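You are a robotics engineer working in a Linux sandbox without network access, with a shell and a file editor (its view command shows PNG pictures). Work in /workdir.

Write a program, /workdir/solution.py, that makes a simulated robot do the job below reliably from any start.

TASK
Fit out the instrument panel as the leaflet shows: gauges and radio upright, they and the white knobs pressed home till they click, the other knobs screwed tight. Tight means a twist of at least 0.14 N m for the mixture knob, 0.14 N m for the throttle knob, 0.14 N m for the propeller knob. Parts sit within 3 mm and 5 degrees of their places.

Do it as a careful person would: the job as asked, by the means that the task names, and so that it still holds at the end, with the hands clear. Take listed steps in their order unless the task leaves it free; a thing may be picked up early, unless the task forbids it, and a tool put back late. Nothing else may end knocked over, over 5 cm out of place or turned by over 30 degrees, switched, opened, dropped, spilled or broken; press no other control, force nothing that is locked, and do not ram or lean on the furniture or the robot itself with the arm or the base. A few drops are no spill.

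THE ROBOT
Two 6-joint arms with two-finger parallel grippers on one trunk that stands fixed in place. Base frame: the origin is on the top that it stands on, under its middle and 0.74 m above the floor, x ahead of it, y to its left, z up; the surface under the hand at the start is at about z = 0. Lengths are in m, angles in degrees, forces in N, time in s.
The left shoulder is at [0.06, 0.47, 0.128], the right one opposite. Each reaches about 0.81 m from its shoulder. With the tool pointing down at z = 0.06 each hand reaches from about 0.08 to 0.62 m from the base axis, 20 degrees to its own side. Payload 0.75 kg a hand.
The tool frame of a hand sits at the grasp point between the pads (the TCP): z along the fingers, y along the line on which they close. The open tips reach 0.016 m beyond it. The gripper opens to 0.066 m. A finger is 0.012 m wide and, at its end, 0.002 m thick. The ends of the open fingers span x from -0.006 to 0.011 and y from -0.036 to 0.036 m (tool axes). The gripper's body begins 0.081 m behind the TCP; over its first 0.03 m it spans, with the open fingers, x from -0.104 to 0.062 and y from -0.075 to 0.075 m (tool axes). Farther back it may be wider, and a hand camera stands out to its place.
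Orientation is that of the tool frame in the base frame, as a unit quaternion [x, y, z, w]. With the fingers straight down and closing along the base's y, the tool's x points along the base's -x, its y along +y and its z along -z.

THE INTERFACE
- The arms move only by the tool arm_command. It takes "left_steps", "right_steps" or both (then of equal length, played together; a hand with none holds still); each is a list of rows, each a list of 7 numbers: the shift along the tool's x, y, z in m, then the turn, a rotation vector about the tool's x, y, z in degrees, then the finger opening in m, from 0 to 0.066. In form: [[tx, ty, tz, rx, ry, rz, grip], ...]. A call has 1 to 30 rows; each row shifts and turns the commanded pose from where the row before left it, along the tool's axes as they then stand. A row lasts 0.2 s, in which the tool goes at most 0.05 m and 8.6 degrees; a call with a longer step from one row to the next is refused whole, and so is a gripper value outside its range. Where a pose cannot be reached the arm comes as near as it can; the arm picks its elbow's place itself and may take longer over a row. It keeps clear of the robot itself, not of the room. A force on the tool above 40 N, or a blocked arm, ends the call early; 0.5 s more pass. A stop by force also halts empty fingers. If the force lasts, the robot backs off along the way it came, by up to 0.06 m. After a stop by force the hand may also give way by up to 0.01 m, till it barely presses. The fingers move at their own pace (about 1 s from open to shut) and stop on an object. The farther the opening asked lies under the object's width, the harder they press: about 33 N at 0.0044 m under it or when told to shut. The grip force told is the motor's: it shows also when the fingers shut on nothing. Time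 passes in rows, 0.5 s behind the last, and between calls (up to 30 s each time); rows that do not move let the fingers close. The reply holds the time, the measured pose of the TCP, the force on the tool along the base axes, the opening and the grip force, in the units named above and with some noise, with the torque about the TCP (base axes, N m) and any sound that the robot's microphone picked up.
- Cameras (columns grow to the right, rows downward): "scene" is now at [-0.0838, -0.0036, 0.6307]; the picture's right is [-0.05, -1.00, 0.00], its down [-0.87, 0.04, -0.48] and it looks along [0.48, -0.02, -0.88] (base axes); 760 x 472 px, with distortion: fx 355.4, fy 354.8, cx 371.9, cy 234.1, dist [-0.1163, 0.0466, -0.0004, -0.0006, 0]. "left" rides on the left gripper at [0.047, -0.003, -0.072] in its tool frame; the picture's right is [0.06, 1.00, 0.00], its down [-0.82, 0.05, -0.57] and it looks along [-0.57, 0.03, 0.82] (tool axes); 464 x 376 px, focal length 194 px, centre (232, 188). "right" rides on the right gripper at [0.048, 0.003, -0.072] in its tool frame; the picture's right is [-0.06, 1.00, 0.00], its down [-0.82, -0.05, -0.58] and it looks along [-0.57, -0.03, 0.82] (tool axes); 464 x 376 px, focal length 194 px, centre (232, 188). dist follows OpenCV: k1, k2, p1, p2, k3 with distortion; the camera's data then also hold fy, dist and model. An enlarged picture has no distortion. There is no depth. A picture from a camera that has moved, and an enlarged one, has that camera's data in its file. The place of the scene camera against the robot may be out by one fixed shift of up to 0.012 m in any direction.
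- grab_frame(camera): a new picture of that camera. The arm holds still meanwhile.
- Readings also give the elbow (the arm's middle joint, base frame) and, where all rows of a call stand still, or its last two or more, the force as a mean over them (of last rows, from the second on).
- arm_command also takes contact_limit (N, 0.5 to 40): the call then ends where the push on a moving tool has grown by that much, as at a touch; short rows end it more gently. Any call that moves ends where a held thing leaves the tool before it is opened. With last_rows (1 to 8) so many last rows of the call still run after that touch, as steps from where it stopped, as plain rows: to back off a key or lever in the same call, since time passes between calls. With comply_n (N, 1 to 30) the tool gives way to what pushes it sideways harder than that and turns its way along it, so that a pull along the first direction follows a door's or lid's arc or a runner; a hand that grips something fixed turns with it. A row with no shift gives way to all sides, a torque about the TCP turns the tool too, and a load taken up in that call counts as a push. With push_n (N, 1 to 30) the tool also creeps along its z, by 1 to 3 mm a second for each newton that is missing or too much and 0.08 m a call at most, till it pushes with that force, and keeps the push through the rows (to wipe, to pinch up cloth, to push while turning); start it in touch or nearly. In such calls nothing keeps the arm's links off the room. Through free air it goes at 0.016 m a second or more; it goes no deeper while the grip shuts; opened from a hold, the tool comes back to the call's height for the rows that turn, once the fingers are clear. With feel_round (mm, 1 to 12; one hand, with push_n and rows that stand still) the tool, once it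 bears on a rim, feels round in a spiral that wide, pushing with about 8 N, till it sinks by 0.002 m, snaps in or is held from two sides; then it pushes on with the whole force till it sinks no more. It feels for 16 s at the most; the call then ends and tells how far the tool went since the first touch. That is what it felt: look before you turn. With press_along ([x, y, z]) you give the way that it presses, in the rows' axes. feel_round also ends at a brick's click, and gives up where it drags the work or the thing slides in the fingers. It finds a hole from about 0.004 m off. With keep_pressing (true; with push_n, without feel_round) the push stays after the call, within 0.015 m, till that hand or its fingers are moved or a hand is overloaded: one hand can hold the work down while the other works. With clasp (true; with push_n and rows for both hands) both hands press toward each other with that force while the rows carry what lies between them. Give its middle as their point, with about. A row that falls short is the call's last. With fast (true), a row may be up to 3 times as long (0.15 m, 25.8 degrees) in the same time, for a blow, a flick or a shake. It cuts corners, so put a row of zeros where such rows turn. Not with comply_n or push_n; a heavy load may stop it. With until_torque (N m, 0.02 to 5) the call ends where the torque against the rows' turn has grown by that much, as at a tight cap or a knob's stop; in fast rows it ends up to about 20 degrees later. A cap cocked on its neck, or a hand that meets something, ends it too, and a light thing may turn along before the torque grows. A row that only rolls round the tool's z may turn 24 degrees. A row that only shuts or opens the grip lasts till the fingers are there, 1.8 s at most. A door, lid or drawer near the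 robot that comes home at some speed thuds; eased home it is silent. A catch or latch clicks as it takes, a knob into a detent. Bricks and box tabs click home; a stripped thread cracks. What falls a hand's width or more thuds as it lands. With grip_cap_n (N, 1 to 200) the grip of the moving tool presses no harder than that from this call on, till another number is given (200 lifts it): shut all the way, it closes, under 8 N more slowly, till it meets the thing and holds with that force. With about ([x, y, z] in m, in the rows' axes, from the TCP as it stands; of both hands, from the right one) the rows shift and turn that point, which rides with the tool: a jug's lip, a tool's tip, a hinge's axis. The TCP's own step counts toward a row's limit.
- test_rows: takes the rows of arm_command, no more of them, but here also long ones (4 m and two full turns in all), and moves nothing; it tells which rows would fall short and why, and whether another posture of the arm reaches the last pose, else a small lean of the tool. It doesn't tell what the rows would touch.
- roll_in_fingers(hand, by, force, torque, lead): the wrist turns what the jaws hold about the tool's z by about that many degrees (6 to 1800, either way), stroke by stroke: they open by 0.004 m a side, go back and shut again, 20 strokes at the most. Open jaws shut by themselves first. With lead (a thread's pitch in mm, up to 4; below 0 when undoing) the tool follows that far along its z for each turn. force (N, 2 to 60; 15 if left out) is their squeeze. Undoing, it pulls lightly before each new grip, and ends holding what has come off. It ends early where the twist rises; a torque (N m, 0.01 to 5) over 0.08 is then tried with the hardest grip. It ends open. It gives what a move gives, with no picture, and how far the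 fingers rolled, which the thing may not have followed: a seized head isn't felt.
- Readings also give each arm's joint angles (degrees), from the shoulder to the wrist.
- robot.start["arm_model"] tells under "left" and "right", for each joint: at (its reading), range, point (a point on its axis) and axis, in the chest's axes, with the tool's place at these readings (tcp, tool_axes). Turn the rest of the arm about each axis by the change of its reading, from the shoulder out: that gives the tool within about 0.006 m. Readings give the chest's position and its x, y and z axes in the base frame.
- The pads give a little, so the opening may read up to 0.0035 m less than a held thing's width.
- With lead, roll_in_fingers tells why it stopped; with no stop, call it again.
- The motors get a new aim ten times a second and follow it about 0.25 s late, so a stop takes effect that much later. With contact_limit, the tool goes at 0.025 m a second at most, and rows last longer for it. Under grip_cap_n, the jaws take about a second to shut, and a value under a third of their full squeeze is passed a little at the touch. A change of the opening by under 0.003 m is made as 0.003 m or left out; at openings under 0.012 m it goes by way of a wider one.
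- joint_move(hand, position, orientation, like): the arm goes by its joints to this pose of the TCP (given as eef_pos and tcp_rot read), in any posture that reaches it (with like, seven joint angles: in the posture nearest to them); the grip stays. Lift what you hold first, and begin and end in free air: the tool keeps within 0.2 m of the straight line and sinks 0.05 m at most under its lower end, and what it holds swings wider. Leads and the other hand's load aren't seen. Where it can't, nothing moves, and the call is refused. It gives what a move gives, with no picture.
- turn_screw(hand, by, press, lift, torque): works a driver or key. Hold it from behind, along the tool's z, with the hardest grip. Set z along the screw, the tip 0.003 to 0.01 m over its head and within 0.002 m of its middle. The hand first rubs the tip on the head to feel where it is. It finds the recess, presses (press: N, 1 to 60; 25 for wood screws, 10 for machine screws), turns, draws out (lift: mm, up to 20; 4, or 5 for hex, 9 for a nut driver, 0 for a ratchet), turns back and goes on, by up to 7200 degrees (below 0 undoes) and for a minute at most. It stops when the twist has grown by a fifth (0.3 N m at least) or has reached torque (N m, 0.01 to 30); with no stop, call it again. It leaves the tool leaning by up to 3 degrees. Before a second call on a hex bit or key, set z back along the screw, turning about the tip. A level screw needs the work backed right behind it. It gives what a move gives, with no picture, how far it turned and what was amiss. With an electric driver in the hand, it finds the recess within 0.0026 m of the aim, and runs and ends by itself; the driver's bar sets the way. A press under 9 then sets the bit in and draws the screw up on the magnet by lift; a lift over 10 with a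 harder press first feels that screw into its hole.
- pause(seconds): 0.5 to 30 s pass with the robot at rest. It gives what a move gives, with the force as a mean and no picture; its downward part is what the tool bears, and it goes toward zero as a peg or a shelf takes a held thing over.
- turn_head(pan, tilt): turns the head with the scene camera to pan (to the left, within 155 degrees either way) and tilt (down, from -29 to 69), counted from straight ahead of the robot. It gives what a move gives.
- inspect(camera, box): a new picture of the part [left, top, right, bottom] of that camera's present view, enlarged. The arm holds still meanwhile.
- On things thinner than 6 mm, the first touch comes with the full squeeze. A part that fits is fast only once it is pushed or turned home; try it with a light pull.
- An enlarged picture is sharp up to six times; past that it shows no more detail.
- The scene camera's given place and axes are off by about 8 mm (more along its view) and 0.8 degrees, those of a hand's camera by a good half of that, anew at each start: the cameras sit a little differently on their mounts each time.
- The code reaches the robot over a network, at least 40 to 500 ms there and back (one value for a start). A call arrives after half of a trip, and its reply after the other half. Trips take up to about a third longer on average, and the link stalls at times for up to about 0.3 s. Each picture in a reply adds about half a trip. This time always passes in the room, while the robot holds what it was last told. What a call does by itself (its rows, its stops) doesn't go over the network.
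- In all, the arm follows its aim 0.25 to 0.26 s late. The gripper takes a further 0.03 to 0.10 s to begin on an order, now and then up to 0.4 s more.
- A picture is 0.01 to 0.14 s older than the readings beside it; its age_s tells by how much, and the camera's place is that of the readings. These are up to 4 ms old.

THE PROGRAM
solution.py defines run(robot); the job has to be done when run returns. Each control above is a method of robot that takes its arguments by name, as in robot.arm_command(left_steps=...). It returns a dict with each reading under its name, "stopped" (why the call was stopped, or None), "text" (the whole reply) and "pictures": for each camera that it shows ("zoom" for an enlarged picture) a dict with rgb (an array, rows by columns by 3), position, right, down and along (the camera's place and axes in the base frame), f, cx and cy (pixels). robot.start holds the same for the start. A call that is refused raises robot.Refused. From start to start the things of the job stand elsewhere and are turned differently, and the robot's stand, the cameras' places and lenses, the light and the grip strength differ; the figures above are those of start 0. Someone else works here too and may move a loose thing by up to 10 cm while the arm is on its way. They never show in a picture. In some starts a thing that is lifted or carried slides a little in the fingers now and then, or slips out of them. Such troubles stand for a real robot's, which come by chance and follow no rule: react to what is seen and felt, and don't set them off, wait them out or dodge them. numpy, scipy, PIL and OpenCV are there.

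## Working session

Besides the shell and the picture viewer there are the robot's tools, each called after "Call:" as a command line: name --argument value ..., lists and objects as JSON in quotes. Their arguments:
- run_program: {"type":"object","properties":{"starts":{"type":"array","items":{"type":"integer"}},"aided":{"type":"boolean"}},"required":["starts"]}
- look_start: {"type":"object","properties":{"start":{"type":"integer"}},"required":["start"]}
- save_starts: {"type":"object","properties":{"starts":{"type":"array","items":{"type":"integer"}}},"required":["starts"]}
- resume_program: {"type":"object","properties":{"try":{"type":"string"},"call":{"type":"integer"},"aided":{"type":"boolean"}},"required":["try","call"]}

Start 0 reads:
time: 0.0
left_eef_pos: [0.3198, 0.1528, 0.2465]
left_tcp_rot: [0.001, 1.0, 0.004, -0.003]
left_wrist_force: [0.3, 0.9, -0.3]
left_wrist_torque: [0.07, 0.04, 0.0]
left_grip_width: 0.066
left_grasp_force: 0.0
left_joint angles: [50.7, 10.7, 0.0, 72.7, 0.0, 97.3, 50.6]
left_elbow: [0.1331, 0.3821, 0.4119]
right_eef_pos: [0.3207, -0.1501, 0.2466]
right_tcp_rot: [-0.001, 1.0, -0.004, -0.004]
right_wrist_force: [0.1, -0.4, -0.3]
right_wrist_torque: [0.07, -0.04, -0.03]
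right_grip_width: 0.066
right_grasp_force: 0.0
right_joint angles: [50.8, 11.4, 0.0, 71.7, 0.1, 97.6, 50.6]
right_elbow: [0.1339, -0.3791, 0.4101]
chest position: [0.0001, 0.0, 0.128]
chest axes: [[1.0, -0.0002, 0.0], [0.0002, 1.0, 0.0], [0.0, 0.0, 1.0]]
head pan, tilt: [-2.7, 61.1]
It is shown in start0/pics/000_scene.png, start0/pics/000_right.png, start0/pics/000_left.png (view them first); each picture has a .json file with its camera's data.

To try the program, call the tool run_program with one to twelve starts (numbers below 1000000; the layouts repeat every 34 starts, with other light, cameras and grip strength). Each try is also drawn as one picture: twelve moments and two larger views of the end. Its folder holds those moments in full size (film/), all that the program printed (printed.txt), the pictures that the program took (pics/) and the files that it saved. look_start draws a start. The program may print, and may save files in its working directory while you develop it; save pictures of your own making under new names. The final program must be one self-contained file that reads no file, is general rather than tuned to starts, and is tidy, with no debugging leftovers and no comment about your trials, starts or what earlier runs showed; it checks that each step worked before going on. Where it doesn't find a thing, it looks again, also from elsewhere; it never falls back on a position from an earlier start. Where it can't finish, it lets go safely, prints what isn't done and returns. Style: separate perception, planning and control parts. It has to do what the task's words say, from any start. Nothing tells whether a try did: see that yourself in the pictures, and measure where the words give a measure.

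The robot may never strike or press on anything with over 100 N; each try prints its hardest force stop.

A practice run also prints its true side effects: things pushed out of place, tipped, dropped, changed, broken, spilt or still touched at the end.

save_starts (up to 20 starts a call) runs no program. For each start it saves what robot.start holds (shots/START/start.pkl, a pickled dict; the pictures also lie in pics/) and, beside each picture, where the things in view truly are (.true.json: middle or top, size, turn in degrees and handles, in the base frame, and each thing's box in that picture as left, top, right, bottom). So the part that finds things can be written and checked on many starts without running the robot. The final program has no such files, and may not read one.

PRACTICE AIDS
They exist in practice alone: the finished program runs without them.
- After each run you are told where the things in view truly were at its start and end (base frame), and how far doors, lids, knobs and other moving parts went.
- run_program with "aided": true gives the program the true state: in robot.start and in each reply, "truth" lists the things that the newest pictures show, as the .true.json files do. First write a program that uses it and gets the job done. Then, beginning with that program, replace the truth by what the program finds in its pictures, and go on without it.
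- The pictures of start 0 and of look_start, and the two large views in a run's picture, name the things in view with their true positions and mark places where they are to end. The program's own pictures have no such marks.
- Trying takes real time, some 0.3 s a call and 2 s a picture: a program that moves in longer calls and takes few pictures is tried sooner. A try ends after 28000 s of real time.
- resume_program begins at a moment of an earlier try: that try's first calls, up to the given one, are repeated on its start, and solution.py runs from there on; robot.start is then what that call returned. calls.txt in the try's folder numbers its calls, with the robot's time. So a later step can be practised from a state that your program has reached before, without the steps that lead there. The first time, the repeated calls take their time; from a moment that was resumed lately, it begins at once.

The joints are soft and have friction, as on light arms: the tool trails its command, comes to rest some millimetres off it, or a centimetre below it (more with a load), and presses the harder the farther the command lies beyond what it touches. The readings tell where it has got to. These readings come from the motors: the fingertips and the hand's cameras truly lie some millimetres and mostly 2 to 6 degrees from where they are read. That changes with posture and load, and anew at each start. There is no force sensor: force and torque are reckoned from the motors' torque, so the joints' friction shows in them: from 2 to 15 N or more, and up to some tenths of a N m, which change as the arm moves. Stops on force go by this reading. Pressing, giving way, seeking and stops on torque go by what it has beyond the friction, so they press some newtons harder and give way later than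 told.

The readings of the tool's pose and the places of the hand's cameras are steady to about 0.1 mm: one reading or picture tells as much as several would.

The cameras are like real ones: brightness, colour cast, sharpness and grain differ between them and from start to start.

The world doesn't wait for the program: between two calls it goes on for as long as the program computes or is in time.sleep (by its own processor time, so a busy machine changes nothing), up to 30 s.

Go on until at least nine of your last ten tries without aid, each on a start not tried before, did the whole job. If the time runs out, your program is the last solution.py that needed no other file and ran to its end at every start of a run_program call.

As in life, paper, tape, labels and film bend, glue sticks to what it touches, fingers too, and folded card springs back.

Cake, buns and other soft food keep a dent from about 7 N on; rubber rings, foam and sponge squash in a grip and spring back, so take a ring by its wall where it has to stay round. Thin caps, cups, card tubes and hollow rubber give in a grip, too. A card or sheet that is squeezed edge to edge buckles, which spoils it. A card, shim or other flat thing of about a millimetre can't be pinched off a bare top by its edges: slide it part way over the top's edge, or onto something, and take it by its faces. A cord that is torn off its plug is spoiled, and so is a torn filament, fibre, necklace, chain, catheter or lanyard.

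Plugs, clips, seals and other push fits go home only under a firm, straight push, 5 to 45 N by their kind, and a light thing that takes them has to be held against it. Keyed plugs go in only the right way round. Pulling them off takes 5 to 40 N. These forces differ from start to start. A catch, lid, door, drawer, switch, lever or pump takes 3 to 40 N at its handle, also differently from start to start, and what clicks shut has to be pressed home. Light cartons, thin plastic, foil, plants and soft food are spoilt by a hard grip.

```bash
cd /workdir; ls -laR . | head -50; for f in start0/pics/*.json; do echo $f; cat $f; echo; done; nproc; free -g; python3 -c "import cv2, numpy, scipy; print(cv2.__version__, numpy.__version__, scipy.__version__)"
```

```text
.:
total 16
drwxr-xr-x  4 agent agent 4096 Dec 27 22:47 .
drwxr-xr-x 22 root  root  4096 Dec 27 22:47 ..
drwxr-xr-x  2 agent agent 4096 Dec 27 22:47 pics
drwxr-xr-x  3 agent agent 4096 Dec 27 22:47 start0

./pics:
total 8
drwxr-xr-x 2 agent agent 4096 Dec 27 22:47 .
drwxr-xr-x 4 agent agent 4096 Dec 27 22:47 ..

./start0:
total 12
drwxr-xr-x 3 agent agent 4096 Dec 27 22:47 .
drwxr-xr-x 4 agent agent 4096 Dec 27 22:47 ..
drwxr-xr-x 2 agent agent 4096 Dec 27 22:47 pics

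./start0/pics:
total 1068
drwxr-xr-x 2 agent agent   4096 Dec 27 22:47 .
drwxr-xr-x 3 agent agent   4096 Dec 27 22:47 ..
-rw-r--r-- 1 agent agent    194 Jan  1  1970 000_left.json
-rw-r--r-- 1 agent agent 272187 Jan  1  1970 000_left.png
-rw-r--r-- 1 agent agent    201 Jan  1  1970 000_right.json
-rw-r--r-- 1 agent agent 237519 Jan  1  1970 000_right.png
-rw-r--r-- 1 agent agent    279 Jan  1  1970 000_scene.json
-rw-r--r-- 1 agent agent 558741 Jan  1  1970 000_scene.png
start0/pics/000_left.json
{"position": [0.2733, 0.15, 0.319], "right": [-0.0591, 0.9982, 0.0098], "down": [0.8208, 0.043, 0.5696], "along": [0.5681, 0.0417, -0.8219], "f": 193.5, "cx": 232.0, "cy": 188.0, "age_s": 0.042}
start0/pics/000_right.json
{"position": [0.2734, -0.1449, 0.3186], "right": [0.0566, 0.9983, -0.0096], "down": [0.8216, -0.0412, 0.5685], "along": [0.5672, -0.0401, -0.8226], "f": 193.5, "cx": 232.0, "cy": 188.0, "age_s": 0.031}
start0/pics/000_scene.json
{"position": [-0.0838, -0.0036, 0.6307], "right": [-0.0476, -0.9989, 0.0], "down": [-0.8743, 0.0416, -0.4836], "along": [0.483, -0.023, -0.8753], "f": 355.4, "cx": 371.9, "cy": 234.1, "fy": 354.8, "dist": [-0.1163, 0.0466, -0.0004, -0.0006, 0], "model": "radial", "age_s": 0.039}
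2
               total        used        free      shared  buff/cache   available
Mem:               3           0           3           0           0           3
Swap:              0           0           0
4.12.0 2.3.5 1.16.1
```

View /workdir/start0/pics/000_scene.png

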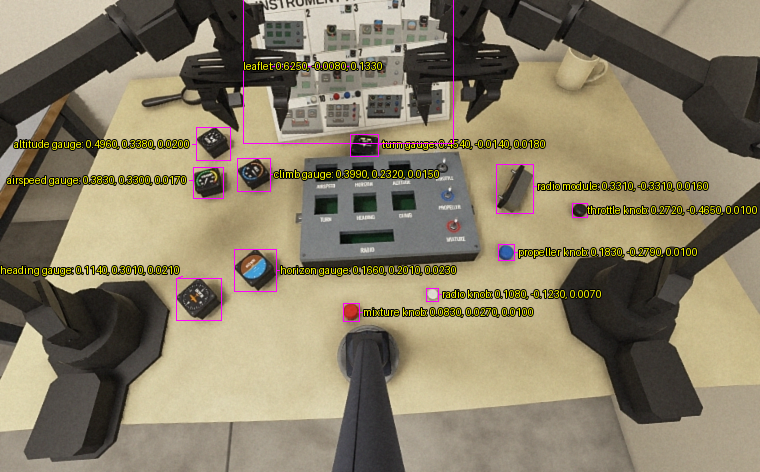

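View /workdir/start0/pics/000_right.png

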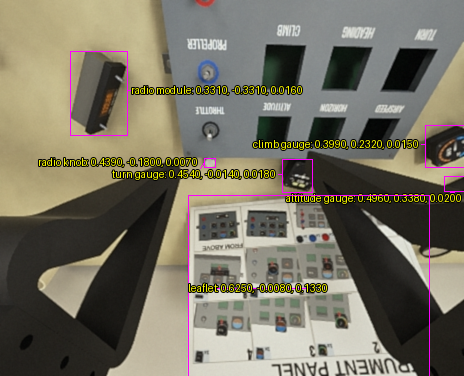

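View /workdir/start0/pics/000_left.png

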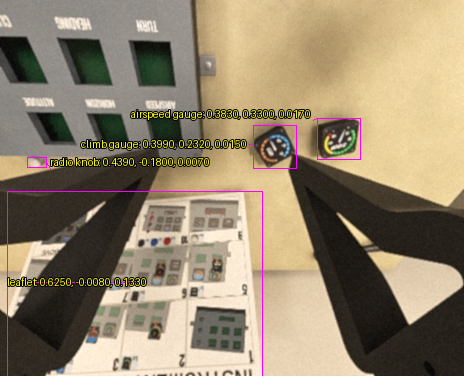

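Call:
save_starts --starts '[0,1,2,3,4,5,6,7,8,9,10,11,12,13,14,15,16,17,18,19]'

```text
shots/0: start.pkl, pics/000_scene.true.json, pics/000_right.true.json, pics/000_left.true.json
shots/1: start.pkl, pics/000_scene.true.json, pics/000_right.true.json, pics/000_left.true.json
shots/2: start.pkl, pics/000_scene.true.json, pics/000_right.true.json, pics/000_left.true.json
shots/3: start.pkl, pics/000_scene.true.json, pics/000_right.true.json, pics/000_left.true.json
shots/4: start.pkl, pics/000_scene.true.json, pics/000_right.true.json, pics/000_left.true.json
shots/5: start.pkl, pics/000_scene.true.json, pics/000_right.true.json, pics/000_left.true.json
shots/6: start.pkl, pics/000_scene.true.json, pics/000_right.true.json, pics/000_left.true.json
shots/7: start.pkl, pics/000_scene.true.json, pics/000_right.true.json, pics/000_left.true.json
shots/8: start.pkl, pics/000_scene.true.json, pics/000_right.true.json, pics/000_left.true.json
shots/9: start.pkl, pics/000_scene.true.json, pics/000_right.true.json, pics/000_left.true.json
shots/10: start.pkl, pics/000_scene.true.json, pics/000_right.true.json, pics/000_left.true.json
shots/11: start.pkl, pics/000_scene.true.json, pics/000_right.true.json, pics/000_left.true.json
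shots/12: start.pkl, pics/000_scene.true.json, pics/000_right.true.json, pics/000_left.true.json
shots/13: start.pkl, pics/000_scene.true.json, pics/000_right.true.json, pics/000_left.true.json
shots/14: start.pkl, pics/000_scene.true.json, pics/000_right.true.json, pics/000_left.true.json
shots/15: start.pkl, pics/000_scene.true.json, pics/000_right.true.json, pics/000_left.true.json
shots/16: start.pkl, pics/000_scene.true.json, pics/000_right.true.json, pics/000_left.true.json
shots/17: start.pkl, pics/000_scene.true.json, pics/000_right.true.json, pics/000_left.true.json
shots/18: start.pkl, pics/000_scene.true.json, pics/000_right.true.json, pics/000_left.true.json
shots/19: start.pkl, pics/000_scene.true.json, pics/000_right.true.json, pics/000_left.true.json
```

Call:
look_start --start 1

```text
time: 0.0
left_eef_pos: [0.3971, 0.4695, 0.3071]
left_tcp_rot: [0.003, 1.0, 0.001, -0.005]
left_wrist_force: [0.4, 0.2, 0.0]
left_wrist_torque: [-0.01, -0.04, -0.05]
left_grip_width: 0.066
left_grasp_force: 0.0
left_joint angles: [0.1, -2.0, 0.0, 77.1, -0.1, 105.4, -0.2]
left_elbow: [0.1088, 0.47, 0.4298]
right_eef_pos: [0.2937, -0.4191, 0.3119]
right_tcp_rot: [0.0, 1.0, -0.002, -0.003]
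right_wrist_force: [-0.1, 0.2, -0.1]
right_wrist_torque: [-0.03, 0.04, 0.02]
right_grip_width: 0.066
right_grasp_force: 0.1
right_joint angles: [12.4, -20.3, 0.0, 94.5, -0.1, 106.2, 12.3]
right_elbow: [0.0131, -0.4801, 0.4301]
chest position: [-0.0, -0.0001, 0.128]
chest axes: [[1.0, -0.0002, 0.0], [0.0002, 1.0, 0.0], [0.0, 0.0, 1.0]]
head pan, tilt: [-3.7, 68.5]
pictures: runs/002_start1/pics/000_scene.png, runs/002_start1/pics/000_right.png, runs/002_start1/pics/000_left.png
```

```bash
cd /workdir; cat shots/0/pics/000_scene.true.json; echo; cat shots/0/pics/000_right.true.json; python3 -c "
import pickle
d=pickle.load(open('shots/0/start.pkl','rb'))
for k,v in d.items():
    if k=='pictures':
        for c,p in v.items():
            print(c,{a:(b.shape if a=='rgb' else b) for a,b in p.items()})
    else: print(k,':',v)
"
```

```text
{"time_s": 0.0, "things": [{"name": "airspeed gauge", "centre": [0.383, 0.33, 0.017], "size": [0.054, 0.054, 0.033], "yaw": 105.0, "tilt": 0, "foot_top_z": [0.0, 0.033], "box": [193, 167, 223, 198]}, {"name": "horizon gauge", "centre": [0.166, 0.201, 0.023], "size": [0.054, 0.054, 0.045], "yaw": 134.0, "tilt": 0, "foot_top_z": [0.0, 0.045], "box": [234, 249, 276, 291]}, {"name": "altitude gauge", "centre": [0.496, 0.338, 0.02], "size": [0.054, 0.054, 0.039], "yaw": -138.0, "tilt": 0, "foot_top_z": [0.0, 0.039], "box": [196, 127, 230, 160]}, {"name": "turn gauge", "centre": [0.454, -0.014, 0.018], "size": [0.054, 0.054, 0.036], "yaw": 75.0, "tilt": 0, "foot_top_z": [0.0, 0.036], "box": [350, 134, 378, 156]}, {"name": "heading gauge", "centre": [0.114, 0.301, 0.021], "size": [0.054, 0.054, 0.042], "yaw": 45.0, "tilt": 0, "foot_top_z": [0.0, 0.042], "box": [176, 278, 221, 320]}, {"name": "climb gauge", "centre": [0.399, 0.232, 0.015], "size":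 [0.054, 0.054, 0.03], "yaw": 34.0, "tilt": 0, "foot_top_z": [0.0, 0.03], "box": [237, 158, 270, 191]}, {"name": "radio module", "centre": [0.331, -0.331, 0.016], "size": [0.11, 0.034, 0.046], "yaw": 145.0, "tilt": 80, "foot_top_z": [-0.004, 0.037], "box": [496, 164, 533, 213]}, {"name": "radio knob", "centre": [0.108, -0.123, 0.007], "size": [0.019, 0.018, 0.014], "yaw": -165.0, "tilt": 0, "foot_top_z": [0.0, 0.015], "box": [426, 288, 438, 301]}, {"name": "radio knob", "centre": [0.439, -0.18, 0.007], "size": [0.019, 0.018, 0.014], "yaw": -163.0, "tilt": 0, "foot_top_z": [0.0, 0.015]}, {"name": "mixture knob", "centre": [0.083, 0.027, 0.01], "size": [0.028, 0.027, 0.02], "yaw": 112.0, "tilt": 0, "foot_top_z": [0.0, 0.02], "box": [343, 303, 359, 321]}, {"name": "throttle knob", "centre": [0.272, -0.465, 0.01], "size": [0.028, 0.027, 0.02], "yaw": 157.0, "tilt": 0, "foot_top_z": [0.0, 0.02], "box": [572, 203, 587, 217]}, {"name": "propeller knob", "centre": [0.183, -0.279, 0.01], "size": [0.028, 0.027, 0.02], "yaw": -37.0, "tilt": 0, "foot_top_z": [0.0, 0.02], "box": [498, 244, 514, 260]}, {"name": "leaflet", "centre": [0.625, -0.008, 0.133], "size": [0.42, 0.193, 0.265], "yaw": -83.0, "tilt": 0, "foot_top_z": [0.0, 0.265], "box": [243, -13, 453, 143]}]}
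{"time_s": 0.0, "things": [{"name": "airspeed gauge", "centre": [0.383, 0.33, 0.017], "size": [0.054, 0.054, 0.033], "yaw": 105.0, "tilt": 0, "foot_top_z": [0.0, 0.033]}, {"name": "horizon gauge", "centre": [0.166, 0.201, 0.023], "size": [0.054, 0.054, 0.045], "yaw": 134.0, "tilt": 0, "foot_top_z": [0.0, 0.045]}, {"name": "altitude gauge", "centre": [0.496, 0.338, 0.02], "size": [0.054, 0.054, 0.039], "yaw": -138.0, "tilt": 0, "foot_top_z": [0.0, 0.039], "box": [444, 176, 464, 191]}, {"name": "turn gauge", "centre": [0.454, -0.014, 0.018], "size": [0.054, 0.054, 0.036], "yaw": 75.0, "tilt": 0, "foot_top_z": [0.0, 0.036], "box": [282, 159, 312, 192]}, {"name": "heading gauge", "centre": [0.114, 0.301, 0.021], "size": [0.054, 0.054, 0.042], "yaw": 45.0, "tilt": 0, "foot_top_z": [0.0, 0.042]}, {"name": "climb gauge", "centre": [0.399, 0.232, 0.015], "size": [0.054, 0.054, 0.03], "yaw": 34.0, "tilt": 0, "foot_top_z": [0.0, 0.03], "box": [425, 125, 464, 167]}, {"name": "radio module", "centre": [0.331, -0.331, 0.016], "size": [0.11, 0.034, 0.046], "yaw": 145.0, "tilt": 80, "foot_top_z": [-0.004, 0.037], "box": [70, 51, 127, 135]}, {"name": "radio knob", "centre": [0.108, -0.123, 0.007], "size": [0.019, 0.018, 0.014], "yaw": -165.0, "tilt": 0, "foot_top_z": [0.0, 0.015]}, {"name": "radio knob", "centre": [0.439, -0.18, 0.007], "size": [0.019, 0.018, 0.014], "yaw": -163.0, "tilt": 0, "foot_top_z": [0.0, 0.015], "box": [204, 158, 215, 167]}, {"name": "mixture knob", "centre": [0.083, 0.027, 0.01], "size": [0.028, 0.027, 0.02], "yaw": 112.0, "tilt": 0, "foot_top_z": [0.0, 0.02]}, {"name": "throttle knob", "centre": [0.272, -0.465, 0.01], "size": [0.028, 0.027, 0.02], "yaw": 157.0, "tilt": 0, "foot_top_z": [0.0, 0.02]}, {"name": "propeller knob", "centre": [0.183, -0.279, 0.01], "size":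 [0.028, 0.027, 0.02], "yaw": -37.0, "tilt": 0, "foot_top_z": [0.0, 0.02]}, {"name": "leaflet", "centre": [0.625, -0.008, 0.133], "size": [0.42, 0.193, 0.265], "yaw": -83.0, "tilt": 0, "foot_top_z": [0.0, 0.265], "box": [188, 195, 429, 376]}]}stopped : None
text : time: 0.0
left_eef_pos: [0.3198, 0.1528, 0.2465]
left_tcp_rot: [0.001, 1.0, 0.004, -0.003]
left_wrist_force: [0.3, 0.9, -0.3]
left_wrist_torque: [0.07, 0.04, 0.0]
left_grip_width: 0.066
left_grasp_force: 0.0
left_joint angles: [50.7, 10.7, 0.0, 72.7, 0.0, 97.3, 50.6]
left_elbow: [0.1331, 0.3821, 0.4119]
right_eef_pos: [0.3207, -0.1501, 0.2466]
right_tcp_rot: [-0.001, 1.0, -0.004, -0.004]
right_wrist_force: [0.1, -0.4, -0.3]
right_wrist_torque: [0.07, -0.04, -0.03]
right_grip_width: 0.066
right_grasp_force: 0.0
right_joint angles: [50.8, 11.4, 0.0, 71.7, 0.1, 97.6, 50.6]
right_elbow: [0.1339, -0.3791, 0.4101]
chest position: [0.0001, 0.0, 0.128]
chest axes: [[1.0, -0.0002, 0.0], [0.0002, 1.0, 0.0], [0.0, 0.0, 1.0]]
head pan, tilt: [-2.7, 61.1]
time : 0.0
left_eef_pos : [0.3198, 0.1528, 0.2465]
left_tcp_rot : [0.001, 1.0, 0.004, -0.003]
left_wrist_force : [0.3, 0.9, -0.3]
left_wrist_torque : [0.07, 0.04, 0.0]
left_grip_width : 0.066
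left_grasp_force : 0.0
left_joint angles : [50.7, 10.7, 0.0, 72.7, 0.0, 97.3, 50.6]
left_elbow : [0.1331, 0.3821, 0.4119]
right_eef_pos : [0.3207, -0.1501, 0.2466]
right_tcp_rot : [-0.001, 1.0, -0.004, -0.004]
right_wrist_force : [0.1, -0.4, -0.3]
right_wrist_torque : [0.07, -0.04, -0.03]
right_grip_width : 0.066
right_grasp_force : 0.0
right_joint angles : [50.8, 11.4, 0.0, 71.7, 0.1, 97.6, 50.6]
right_elbow : [0.1339, -0.3791, 0.4101]
chest position : [0.0001, 0.0, 0.128]
chest axes : [[1.0, -0.0002, 0.0], [0.0002, 1.0, 0.0], [0.0, 0.0, 1.0]]
head pan, tilt : [-2.7, 61.1]
scene {'position': array([-0.0838, -0.0036,  0.6307]), 'right': array([-0.0476, -0.9989,  0.    ]), 'down': array([-0.8743,  0.0416, -0.4836]), 'along': array([ 0.483 , -0.023 , -0.8753]), 'f': 355.4, 'cx': 371.9, 'cy': 234.1, 'fy': 354.8, 'dist': array([-0.1163,  0.0466, -0.0004, -0.0006,  0.    ]), 'model': 'radial', 'age_s': 0.039, 'rgb': (472, 760, 3)}
right {'position': array([ 0.2734, -0.1449,  0.3186]), 'right': array([ 0.0566,  0.9983, -0.0096]), 'down': array([ 0.8216, -0.0412,  0.5685]), 'along': array([ 0.5672, -0.0401, -0.8226]), 'f': 193.5, 'cx': 232.0, 'cy': 188.0, 'age_s': 0.031, 'rgb': (376, 464, 3)}
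left {'position': array([0.2733, 0.15  , 0.319 ]), 'right': array([-0.0591,  0.9982,  0.0098]), 'down': array([0.8208, 0.043 , 0.5696]), 'along': array([ 0.5681,  0.0417, -0.8219]), 'f': 193.5, 'cx': 232.0, 'cy': 188.0, 'age_s': 0.042, 'rgb': (376, 464, 3)}
arm_model : {'left': {'at': [50.66, 10.71, 0.0, 72.66, 0.03, 97.32, 50.56], 'range': [[-175.0, 175.0], [-104.0, 70.0], [0.0, 0.0], [2.0, 178.0], [-175.0, 175.0], [-105.0, 126.0], [-175.0, 175.0]], 'point': [[0.06, 0.47, -0.048], [0.06, 0.47, 0.0], [0.06, 0.47, 0.0], [0.1324, 0.3816, 0.2837], [0.2584, 0.228, 0.3068], [0.3213, 0.1511, 0.3184], [0.3205, 0.1521, 0.2136]], 'axis': [[0.0, 0.0, -1.0], [0.7734, 0.6339, 0.0], [0.0, 0.0, 0.0], [0.7734, 0.6339, 0.0], [-0.6297, 0.7682, -0.1154], [0.7734, 0.6339, -0.0005], [0.0081, -0.009, 0.9999]], 'slides': [False, False, False, False, False, False, False], 'tcp': [0.3198, 0.1529, 0.1186], 'tool_axes': [[-1.0, 0.001, 0.0073], [0.0011, 1.0, 0.009], [-0.0073, 0.009, -0.9999]]}, 'right': {'at': [50.8, 11.41, 0.0, 71.69, 0.08, 97.65, 50.61], 'range': [[-175.0, 175.0], [-104.0, 70.0], [0.0, 0.0], [2.0, 178.0], [-175.0, 175.0], [-105.0, 126.0], [-175.0, 175.0]], 'point': [[0.06, -0.47, -0.048], [0.06, -0.47, 0.0], [0.06, -0.47, 0.0], [0.1344, -0.3788, 0.2823], [0.2599, -0.2249, 0.3063], [0.3226, -0.1479, 0.3184], [0.3216, -0.1489, 0.2136]], 'axis': [[0.0, 0.0, 1.0], [-0.775, 0.632, 0.0], [0.0, 0.0, 0.0], [-0.775, 0.632, 0.0], [0.6274, 0.7694, 0.1201], [-0.7751, 0.6319, 0.0014], [-0.0094, -0.0093, -0.9999]], 'slides': [False, False, False, False, False, False, False], 'tcp': [0.3208, -0.1498, 0.1186], 'tool_axes': [[-1.0, -0.0028, 0.0086], [-0.0029, 1.0, -0.0092], [-0.0086, -0.0093, -0.9999]]}}
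```

View /workdir/runs/002_start1/pics/000_scene.png

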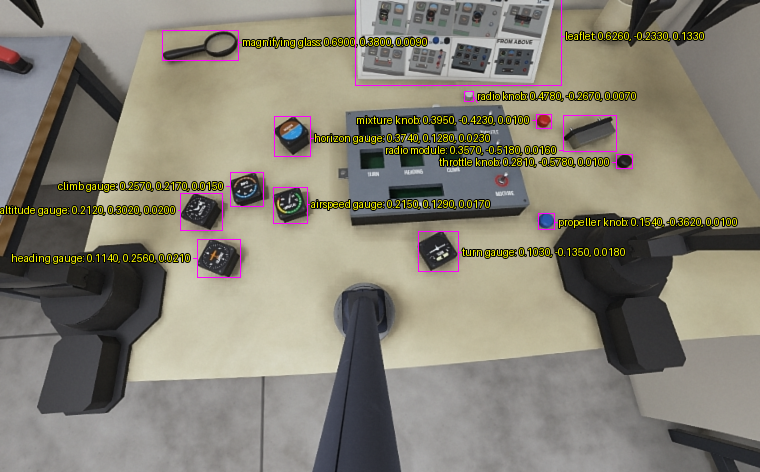

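Call:
save_starts --starts '[20,21,22,23,24,25,26,27,28,29,30,31,32,33]'

```text
shots/20: start.pkl, pics/000_scene.true.json, pics/000_right.true.json, pics/000_left.true.json
shots/21: start.pkl, pics/000_scene.true.json, pics/000_right.true.json, pics/000_left.true.json
shots/22: start.pkl, pics/000_scene.true.json, pics/000_right.true.json, pics/000_left.true.json
shots/23: start.pkl, pics/000_scene.true.json, pics/000_right.true.json, pics/000_left.true.json
shots/24: start.pkl, pics/000_scene.true.json, pics/000_right.true.json, pics/000_left.true.json
shots/25: start.pkl, pics/000_scene.true.json, pics/000_right.true.json, pics/000_left.true.json
shots/26: start.pkl, pics/000_scene.true.json, pics/000_right.true.json, pics/000_left.true.json
shots/27: start.pkl, pics/000_scene.true.json, pics/000_right.true.json, pics/000_left.true.json
shots/28: start.pkl, pics/000_scene.true.json, pics/000_right.true.json, pics/000_left.true.json
shots/29: start.pkl, pics/000_scene.true.json, pics/000_right.true.json, pics/000_left.true.json
shots/30: start.pkl, pics/000_scene.true.json, pics/000_right.true.json, pics/000_left.true.json
shots/31: start.pkl, pics/000_scene.true.json, pics/000_right.true.json, pics/000_left.true.json
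shots/32: start.pkl, pics/000_scene.true.json, pics/000_right.true.json, pics/000_left.true.json
shots/33: start.pkl, pics/000_scene.true.json, pics/000_right.true.json, pics/000_left.true.json
```

```bash
cd /workdir; mkdir -p dev tmp; cat > dev/mont.py <<'E'
import cv2, numpy as np, sys
def mont(ims, cols, path=None, scale=1.0):
    h=max(i.shape[0] for i in ims); w=max(i.shape[1] for i in ims)
    rows=(len(ims)+cols-1)//cols
    M=np.zeros((rows*h,cols*w,3),np.uint8)
    for k,i in enumerate(ims):
        if i.ndim==2: i=np.dstack([i]*3)
        r,c=divmod(k,cols); M[r*h:r*h+i.shape[0],c*w:c*w+i.shape[1]]=i
    if scale!=1: M=cv2.resize(M,None,fx=scale,fy=scale,interpolation=cv2.INTER_AREA if scale<1 else cv2.INTER_CUBIC)
    if path: cv2.imwrite(path,M)
    return M
E
python3 -c "
import sys; sys.path.insert(0,'dev')
from mont import *
import pickle
for g in range(3):
    ims=[]
    for s in range(g*12,min(34,g*12+12)):
        d=pickle.load(open(f'shots/{s}/start.pkl','rb'))
        im=d['pictures']['scene']['rgb'][:,:,::-1].copy()
        cv2.putText(im,str(s),(10,460),0,1,(0,0,255),2)
        ims.append(im)
    mont(ims,3,f'tmp/m{g}.png',0.8)
"
python3 -c "
import pickle,json,numpy as np
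for s in range(34):
    d=pickle.load(open(f'shots/{s}/start.pkl','rb'))
    t=json.load(open(f'shots/{s}/pics/000_scene.true.json'))['things']
    print(s,d['left_eef_pos'],d['right_eef_pos'],d['head pan, tilt'],d['chest position'], d['arm_model']['left']['point'][0], d['arm_model']['right']['point'][0], [ (x['name'],x['centre'],x['yaw']) for x in t if x['name']=='leaflet'], len(t))
"
```

```text
0 [0.3198, 0.1528, 0.2465] [0.3207, -0.1501, 0.2466] [-2.7, 61.1] [0.0001, 0.0, 0.128] [0.06, 0.47, -0.048] [0.06, -0.47, -0.048] [('leaflet', [0.625, -0.008, 0.133], -83.0)] 13
1 [0.3971, 0.4695, 0.3071] [0.2937, -0.4191, 0.3119] [-3.7, 68.5] [-0.0, -0.0001, 0.128] [0.06, 0.47, -0.048] [0.06, -0.47, -0.048] [('leaflet', [0.626, -0.233, 0.133], -95.0)] 14
2 [0.4227, 0.3766, 0.247] [0.3487, -0.0633, 0.2451] [13.7, 58.3] [-0.0, 0.0001, 0.1281] [0.06, 0.47, -0.048] [0.06, -0.47, -0.048] [('leaflet', [0.64, 0.184, 0.133], -98.0)] 13
3 [0.3509, 0.0471, 0.2447] [0.3186, -0.3094, 0.2485] [-19.3, 63.2] [0.0002, -0.0001, 0.1279] [0.06, 0.47, -0.048] [0.06, -0.47, -0.048] [('leaflet', [0.623, -0.034, 0.133], -91.0)] 13
4 [0.3029, 0.1835, 0.2471] [0.3284, -0.1328, 0.2467] [1.9, 59.4] [0.0001, -0.0001, 0.1279] [0.06, 0.47, -0.048] [0.06, -0.47, -0.048] [('leaflet', [0.633, -0.001, 0.133], -83.0)] 13
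5 [0.3517, 0.0477, 0.2457] [0.3722, -0.2786, 0.248] [5.6, 61.4] [0.0, -0.0, 0.128] [0.06, 0.47, -0.048] [0.06, -0.47, -0.048] [('leaflet', [0.636, 0.053, 0.133], -86.0)] 14
6 [0.3237, 0.145, 0.2466] [0.3183, -0.1567, 0.2467] [2.2, 59.1] [-0.0, -0.0002, 0.1279] [0.06, 0.47, -0.048] [0.06, -0.47, -0.048] [('leaflet', [0.606, 0.041, 0.133], -92.0)] 13
7 [0.3465, 0.0747, 0.2453] [0.3126, -0.167, 0.2767] [-0.2, 62.9] [-0.0, 0.0001, 0.1281] [0.06, 0.47, -0.048] [0.06, -0.47, -0.048] [('leaflet', [0.6, -0.12, 0.133], -91.0)] 13
8 [0.3963, 0.4704, 0.2746] [0.3286, -0.2593, 0.2801] [1.0, 68.8] [-0.0002, 0.0001, 0.128] [0.06, 0.47, -0.048] [0.06, -0.47, -0.048] [('leaflet', [0.632, -0.059, 0.133], -92.0)] 14
9 [0.313, 0.167, 0.2476] [0.3331, -0.1219, 0.2462] [-5.6, 53.3] [0.0001, -0.0, 0.1282] [0.06, 0.47, -0.048] [0.06, -0.47, -0.048] [('leaflet', [0.658, -0.031, 0.133], -90.0)] 13
10 [0.3173, 0.159, 0.2464] [0.3312, -0.125, 0.2464] [0.5, 54.6] [0.0, -0.0001, 0.1279] [0.06, 0.47, -0.048] [0.06, -0.47, -0.048] [('leaflet', [0.616, 0.025, 0.133], -84.0)] 13
11 [0.3092, 0.173, 0.2726] [0.2818, -0.0702, 0.2915] [6.9, 60.1] [0.0001, 0.0001, 0.1282] [0.06, 0.47, -0.048] [0.06, -0.47, -0.048] [('leaflet', [0.637, 0.002, 0.133], -95.0)] 13
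12 [0.3017, 0.1863, 0.274] [0.3429, -0.0893, 0.2459] [16.5, 62.7] [0.0002, 0.0001, 0.1283] [0.06, 0.47, -0.048] [0.06, -0.47, -0.048] [('leaflet', [0.653, 0.025, 0.133], -84.0)] 13
13 [0.3372, 0.1102, 0.2455] [0.3238, -0.1424, 0.2681] [12.5, 63.6] [-0.0001, -0.0001, 0.1282] [0.06, 0.47, -0.048] [0.06, -0.47, -0.048] [('leaflet', [0.62, 0.128, 0.133], -95.0)] 13
14 [0.3087, 0.1739, 0.2466] [0.3233, -0.1455, 0.2472] [4.9, 58.4] [0.0001, 0.0, 0.1279] [0.06, 0.47, -0.048] [0.06, -0.47, -0.048] [('leaflet', [0.633, -0.001, 0.133], -82.0)] 13
15 [0.2841, 0.2121, 0.3224] [0.2883, -0.0332, 0.2447] [-1.4, 65.1] [-0.0001, 0.0, 0.1279] [0.06, 0.47, -0.048] [0.06, -0.47, -0.048] [('leaflet', [0.646, -0.038, 0.133], -86.0)] 13
16 [0.3178, 0.157, 0.2464] [0.3327, -0.1223, 0.2461] [8.0, 57.8] [-0.0, -0.0, 0.128] [0.06, 0.47, -0.048] [0.06, -0.47, -0.048] [('leaflet', [0.612, -0.056, 0.133], -101.0)] 13
17 [0.2941, 0.298, 0.3413] [0.3957, -0.47, 0.2047] [21.2, 64.2] [-0.0002, -0.0001, 0.128] [0.06, 0.47, -0.048] [0.06, -0.47, -0.048] [] 12
18 [0.2901, 0.0168, 0.2445] [0.3925, -0.3943, 0.2481] [-8.2, 61.9] [-0.0001, 0.0, 0.128] [0.06, 0.47, -0.048] [0.06, -0.47, -0.048] [('leaflet', [0.647, -0.209, 0.133], -88.0)] 13
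19 [0.3373, 0.1094, 0.2457] [0.3272, -0.1352, 0.2464] [-14.2, 63.8] [-0.0001, 0.0, 0.1279] [0.06, 0.47, -0.048] [0.06, -0.47, -0.048] [('leaflet', [0.628, -0.154, 0.133], -91.0)] 13
20 [0.3496, 0.0597, 0.2457] [0.311, -0.2804, 0.3364] [-14.2, 58.1] [-0.0, -0.0001, 0.128] [0.06, 0.47, -0.048] [0.06, -0.47, -0.048] [('leaflet', [0.645, -0.053, 0.133], -84.0)] 13
21 [0.3445, 0.0829, 0.2457] [0.2664, -0.1154, 0.2935] [-3.3, 66.2] [0.0001, -0.0, 0.1281] [0.06, 0.47, -0.048] [0.06, -0.47, -0.048] [('leaflet', [0.583, -0.144, 0.133], -83.0)] 13
22 [0.2699, 0.2304, 0.3199] [0.2891, -0.0268, 0.245] [17.4, 56.6] [-0.0, 0.0, 0.1281] [0.06, 0.47, -0.048] [0.06, -0.47, -0.048] [('leaflet', [0.648, 0.224, 0.133], -92.0)] 13
23 [0.3322, 0.2552, 0.2786] [0.3411, -0.0968, 0.2457] [2.2, 68.8] [0.0, -0.0, 0.128] [0.06, 0.47, -0.048] [0.06, -0.47, -0.048] [('leaflet', [0.627, 0.068, 0.133], -90.0)] 13
24 [0.3086, 0.1748, 0.2952] [0.2863, -0.0456, 0.2721] [0.5, 61.3] [0.0001, 0.0003, 0.128] [0.06, 0.47, -0.048] [0.06, -0.47, -0.048] [('leaflet', [0.609, -0.026, 0.133], -91.0)] 13
25 [0.2837, 0.0617, 0.2844] [0.344, -0.2382, 0.247] [-1.7, 62.9] [0.0001, 0.0, 0.1281] [0.06, 0.47, -0.048] [0.06, -0.47, -0.048] [('leaflet', [0.639, 0.042, 0.133], -92.0)] 13
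26 [0.347, 0.0745, 0.2448] [0.3637, -0.3345, 0.2478] [-10.5, 55.2] [0.0, 0.0, 0.1279] [0.06, 0.47, -0.048] [0.06, -0.47, -0.048] [('leaflet', [0.641, -0.052, 0.133], -93.0)] 13
27 [0.397, 0.4704, 0.2879] [0.3395, -0.4716, 0.2935] [-14.9, 54.8] [-0.0, 0.0001, 0.128] [0.06, 0.47, -0.048] [0.06, -0.47, -0.048] [] 13
28 [0.3455, 0.2365, 0.2476] [0.2889, -0.0276, 0.2454] [9.2, 60.9] [-0.0001, -0.0, 0.128] [0.06, 0.47, -0.048] [0.06, -0.47, -0.048] [('leaflet', [0.637, 0.007, 0.133], -83.0)] 13
29 [0.2704, 0.1061, 0.2935] [0.321, -0.1495, 0.2465] [7.1, 64.3] [-0.0, 0.0, 0.1277] [0.06, 0.47, -0.048] [0.06, -0.47, -0.048] [('leaflet', [0.58, -0.075, 0.133], -89.0)] 13
30 [0.3472, 0.0732, 0.2451] [0.2969, -0.1945, 0.3076] [1.1, 56.2] [-0.0, -0.0001, 0.1281] [0.06, 0.47, -0.048] [0.06, -0.47, -0.048] [('leaflet', [0.636, 0.076, 0.133], -92.0)] 13
31 [0.2887, 0.0306, 0.2454] [0.3772, -0.3661, 0.248] [-12.1, 57.2] [0.0, -0.0001, 0.128] [0.06, 0.47, -0.048] [0.06, -0.47, -0.048] [('leaflet', [0.587, -0.198, 0.133], -87.0)] 13
32 [0.3494, 0.0627, 0.2446] [0.3513, -0.2282, 0.2475] [3.8, 54.7] [-0.0001, 0.0001, 0.1281] [0.06, 0.47, -0.048] [0.06, -0.47, -0.048] [('leaflet', [0.634, 0.047, 0.133], -94.0)] 13
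33 [0.2818, 0.2156, 0.3212] [0.3396, -0.0997, 0.2456] [16.1, 55.7] [-0.0001, -0.0, 0.128] [0.06, 0.47, -0.048] [0.06, -0.47, -0.048] [('leaflet', [0.634, -0.006, 0.133], -87.0)] 13
```

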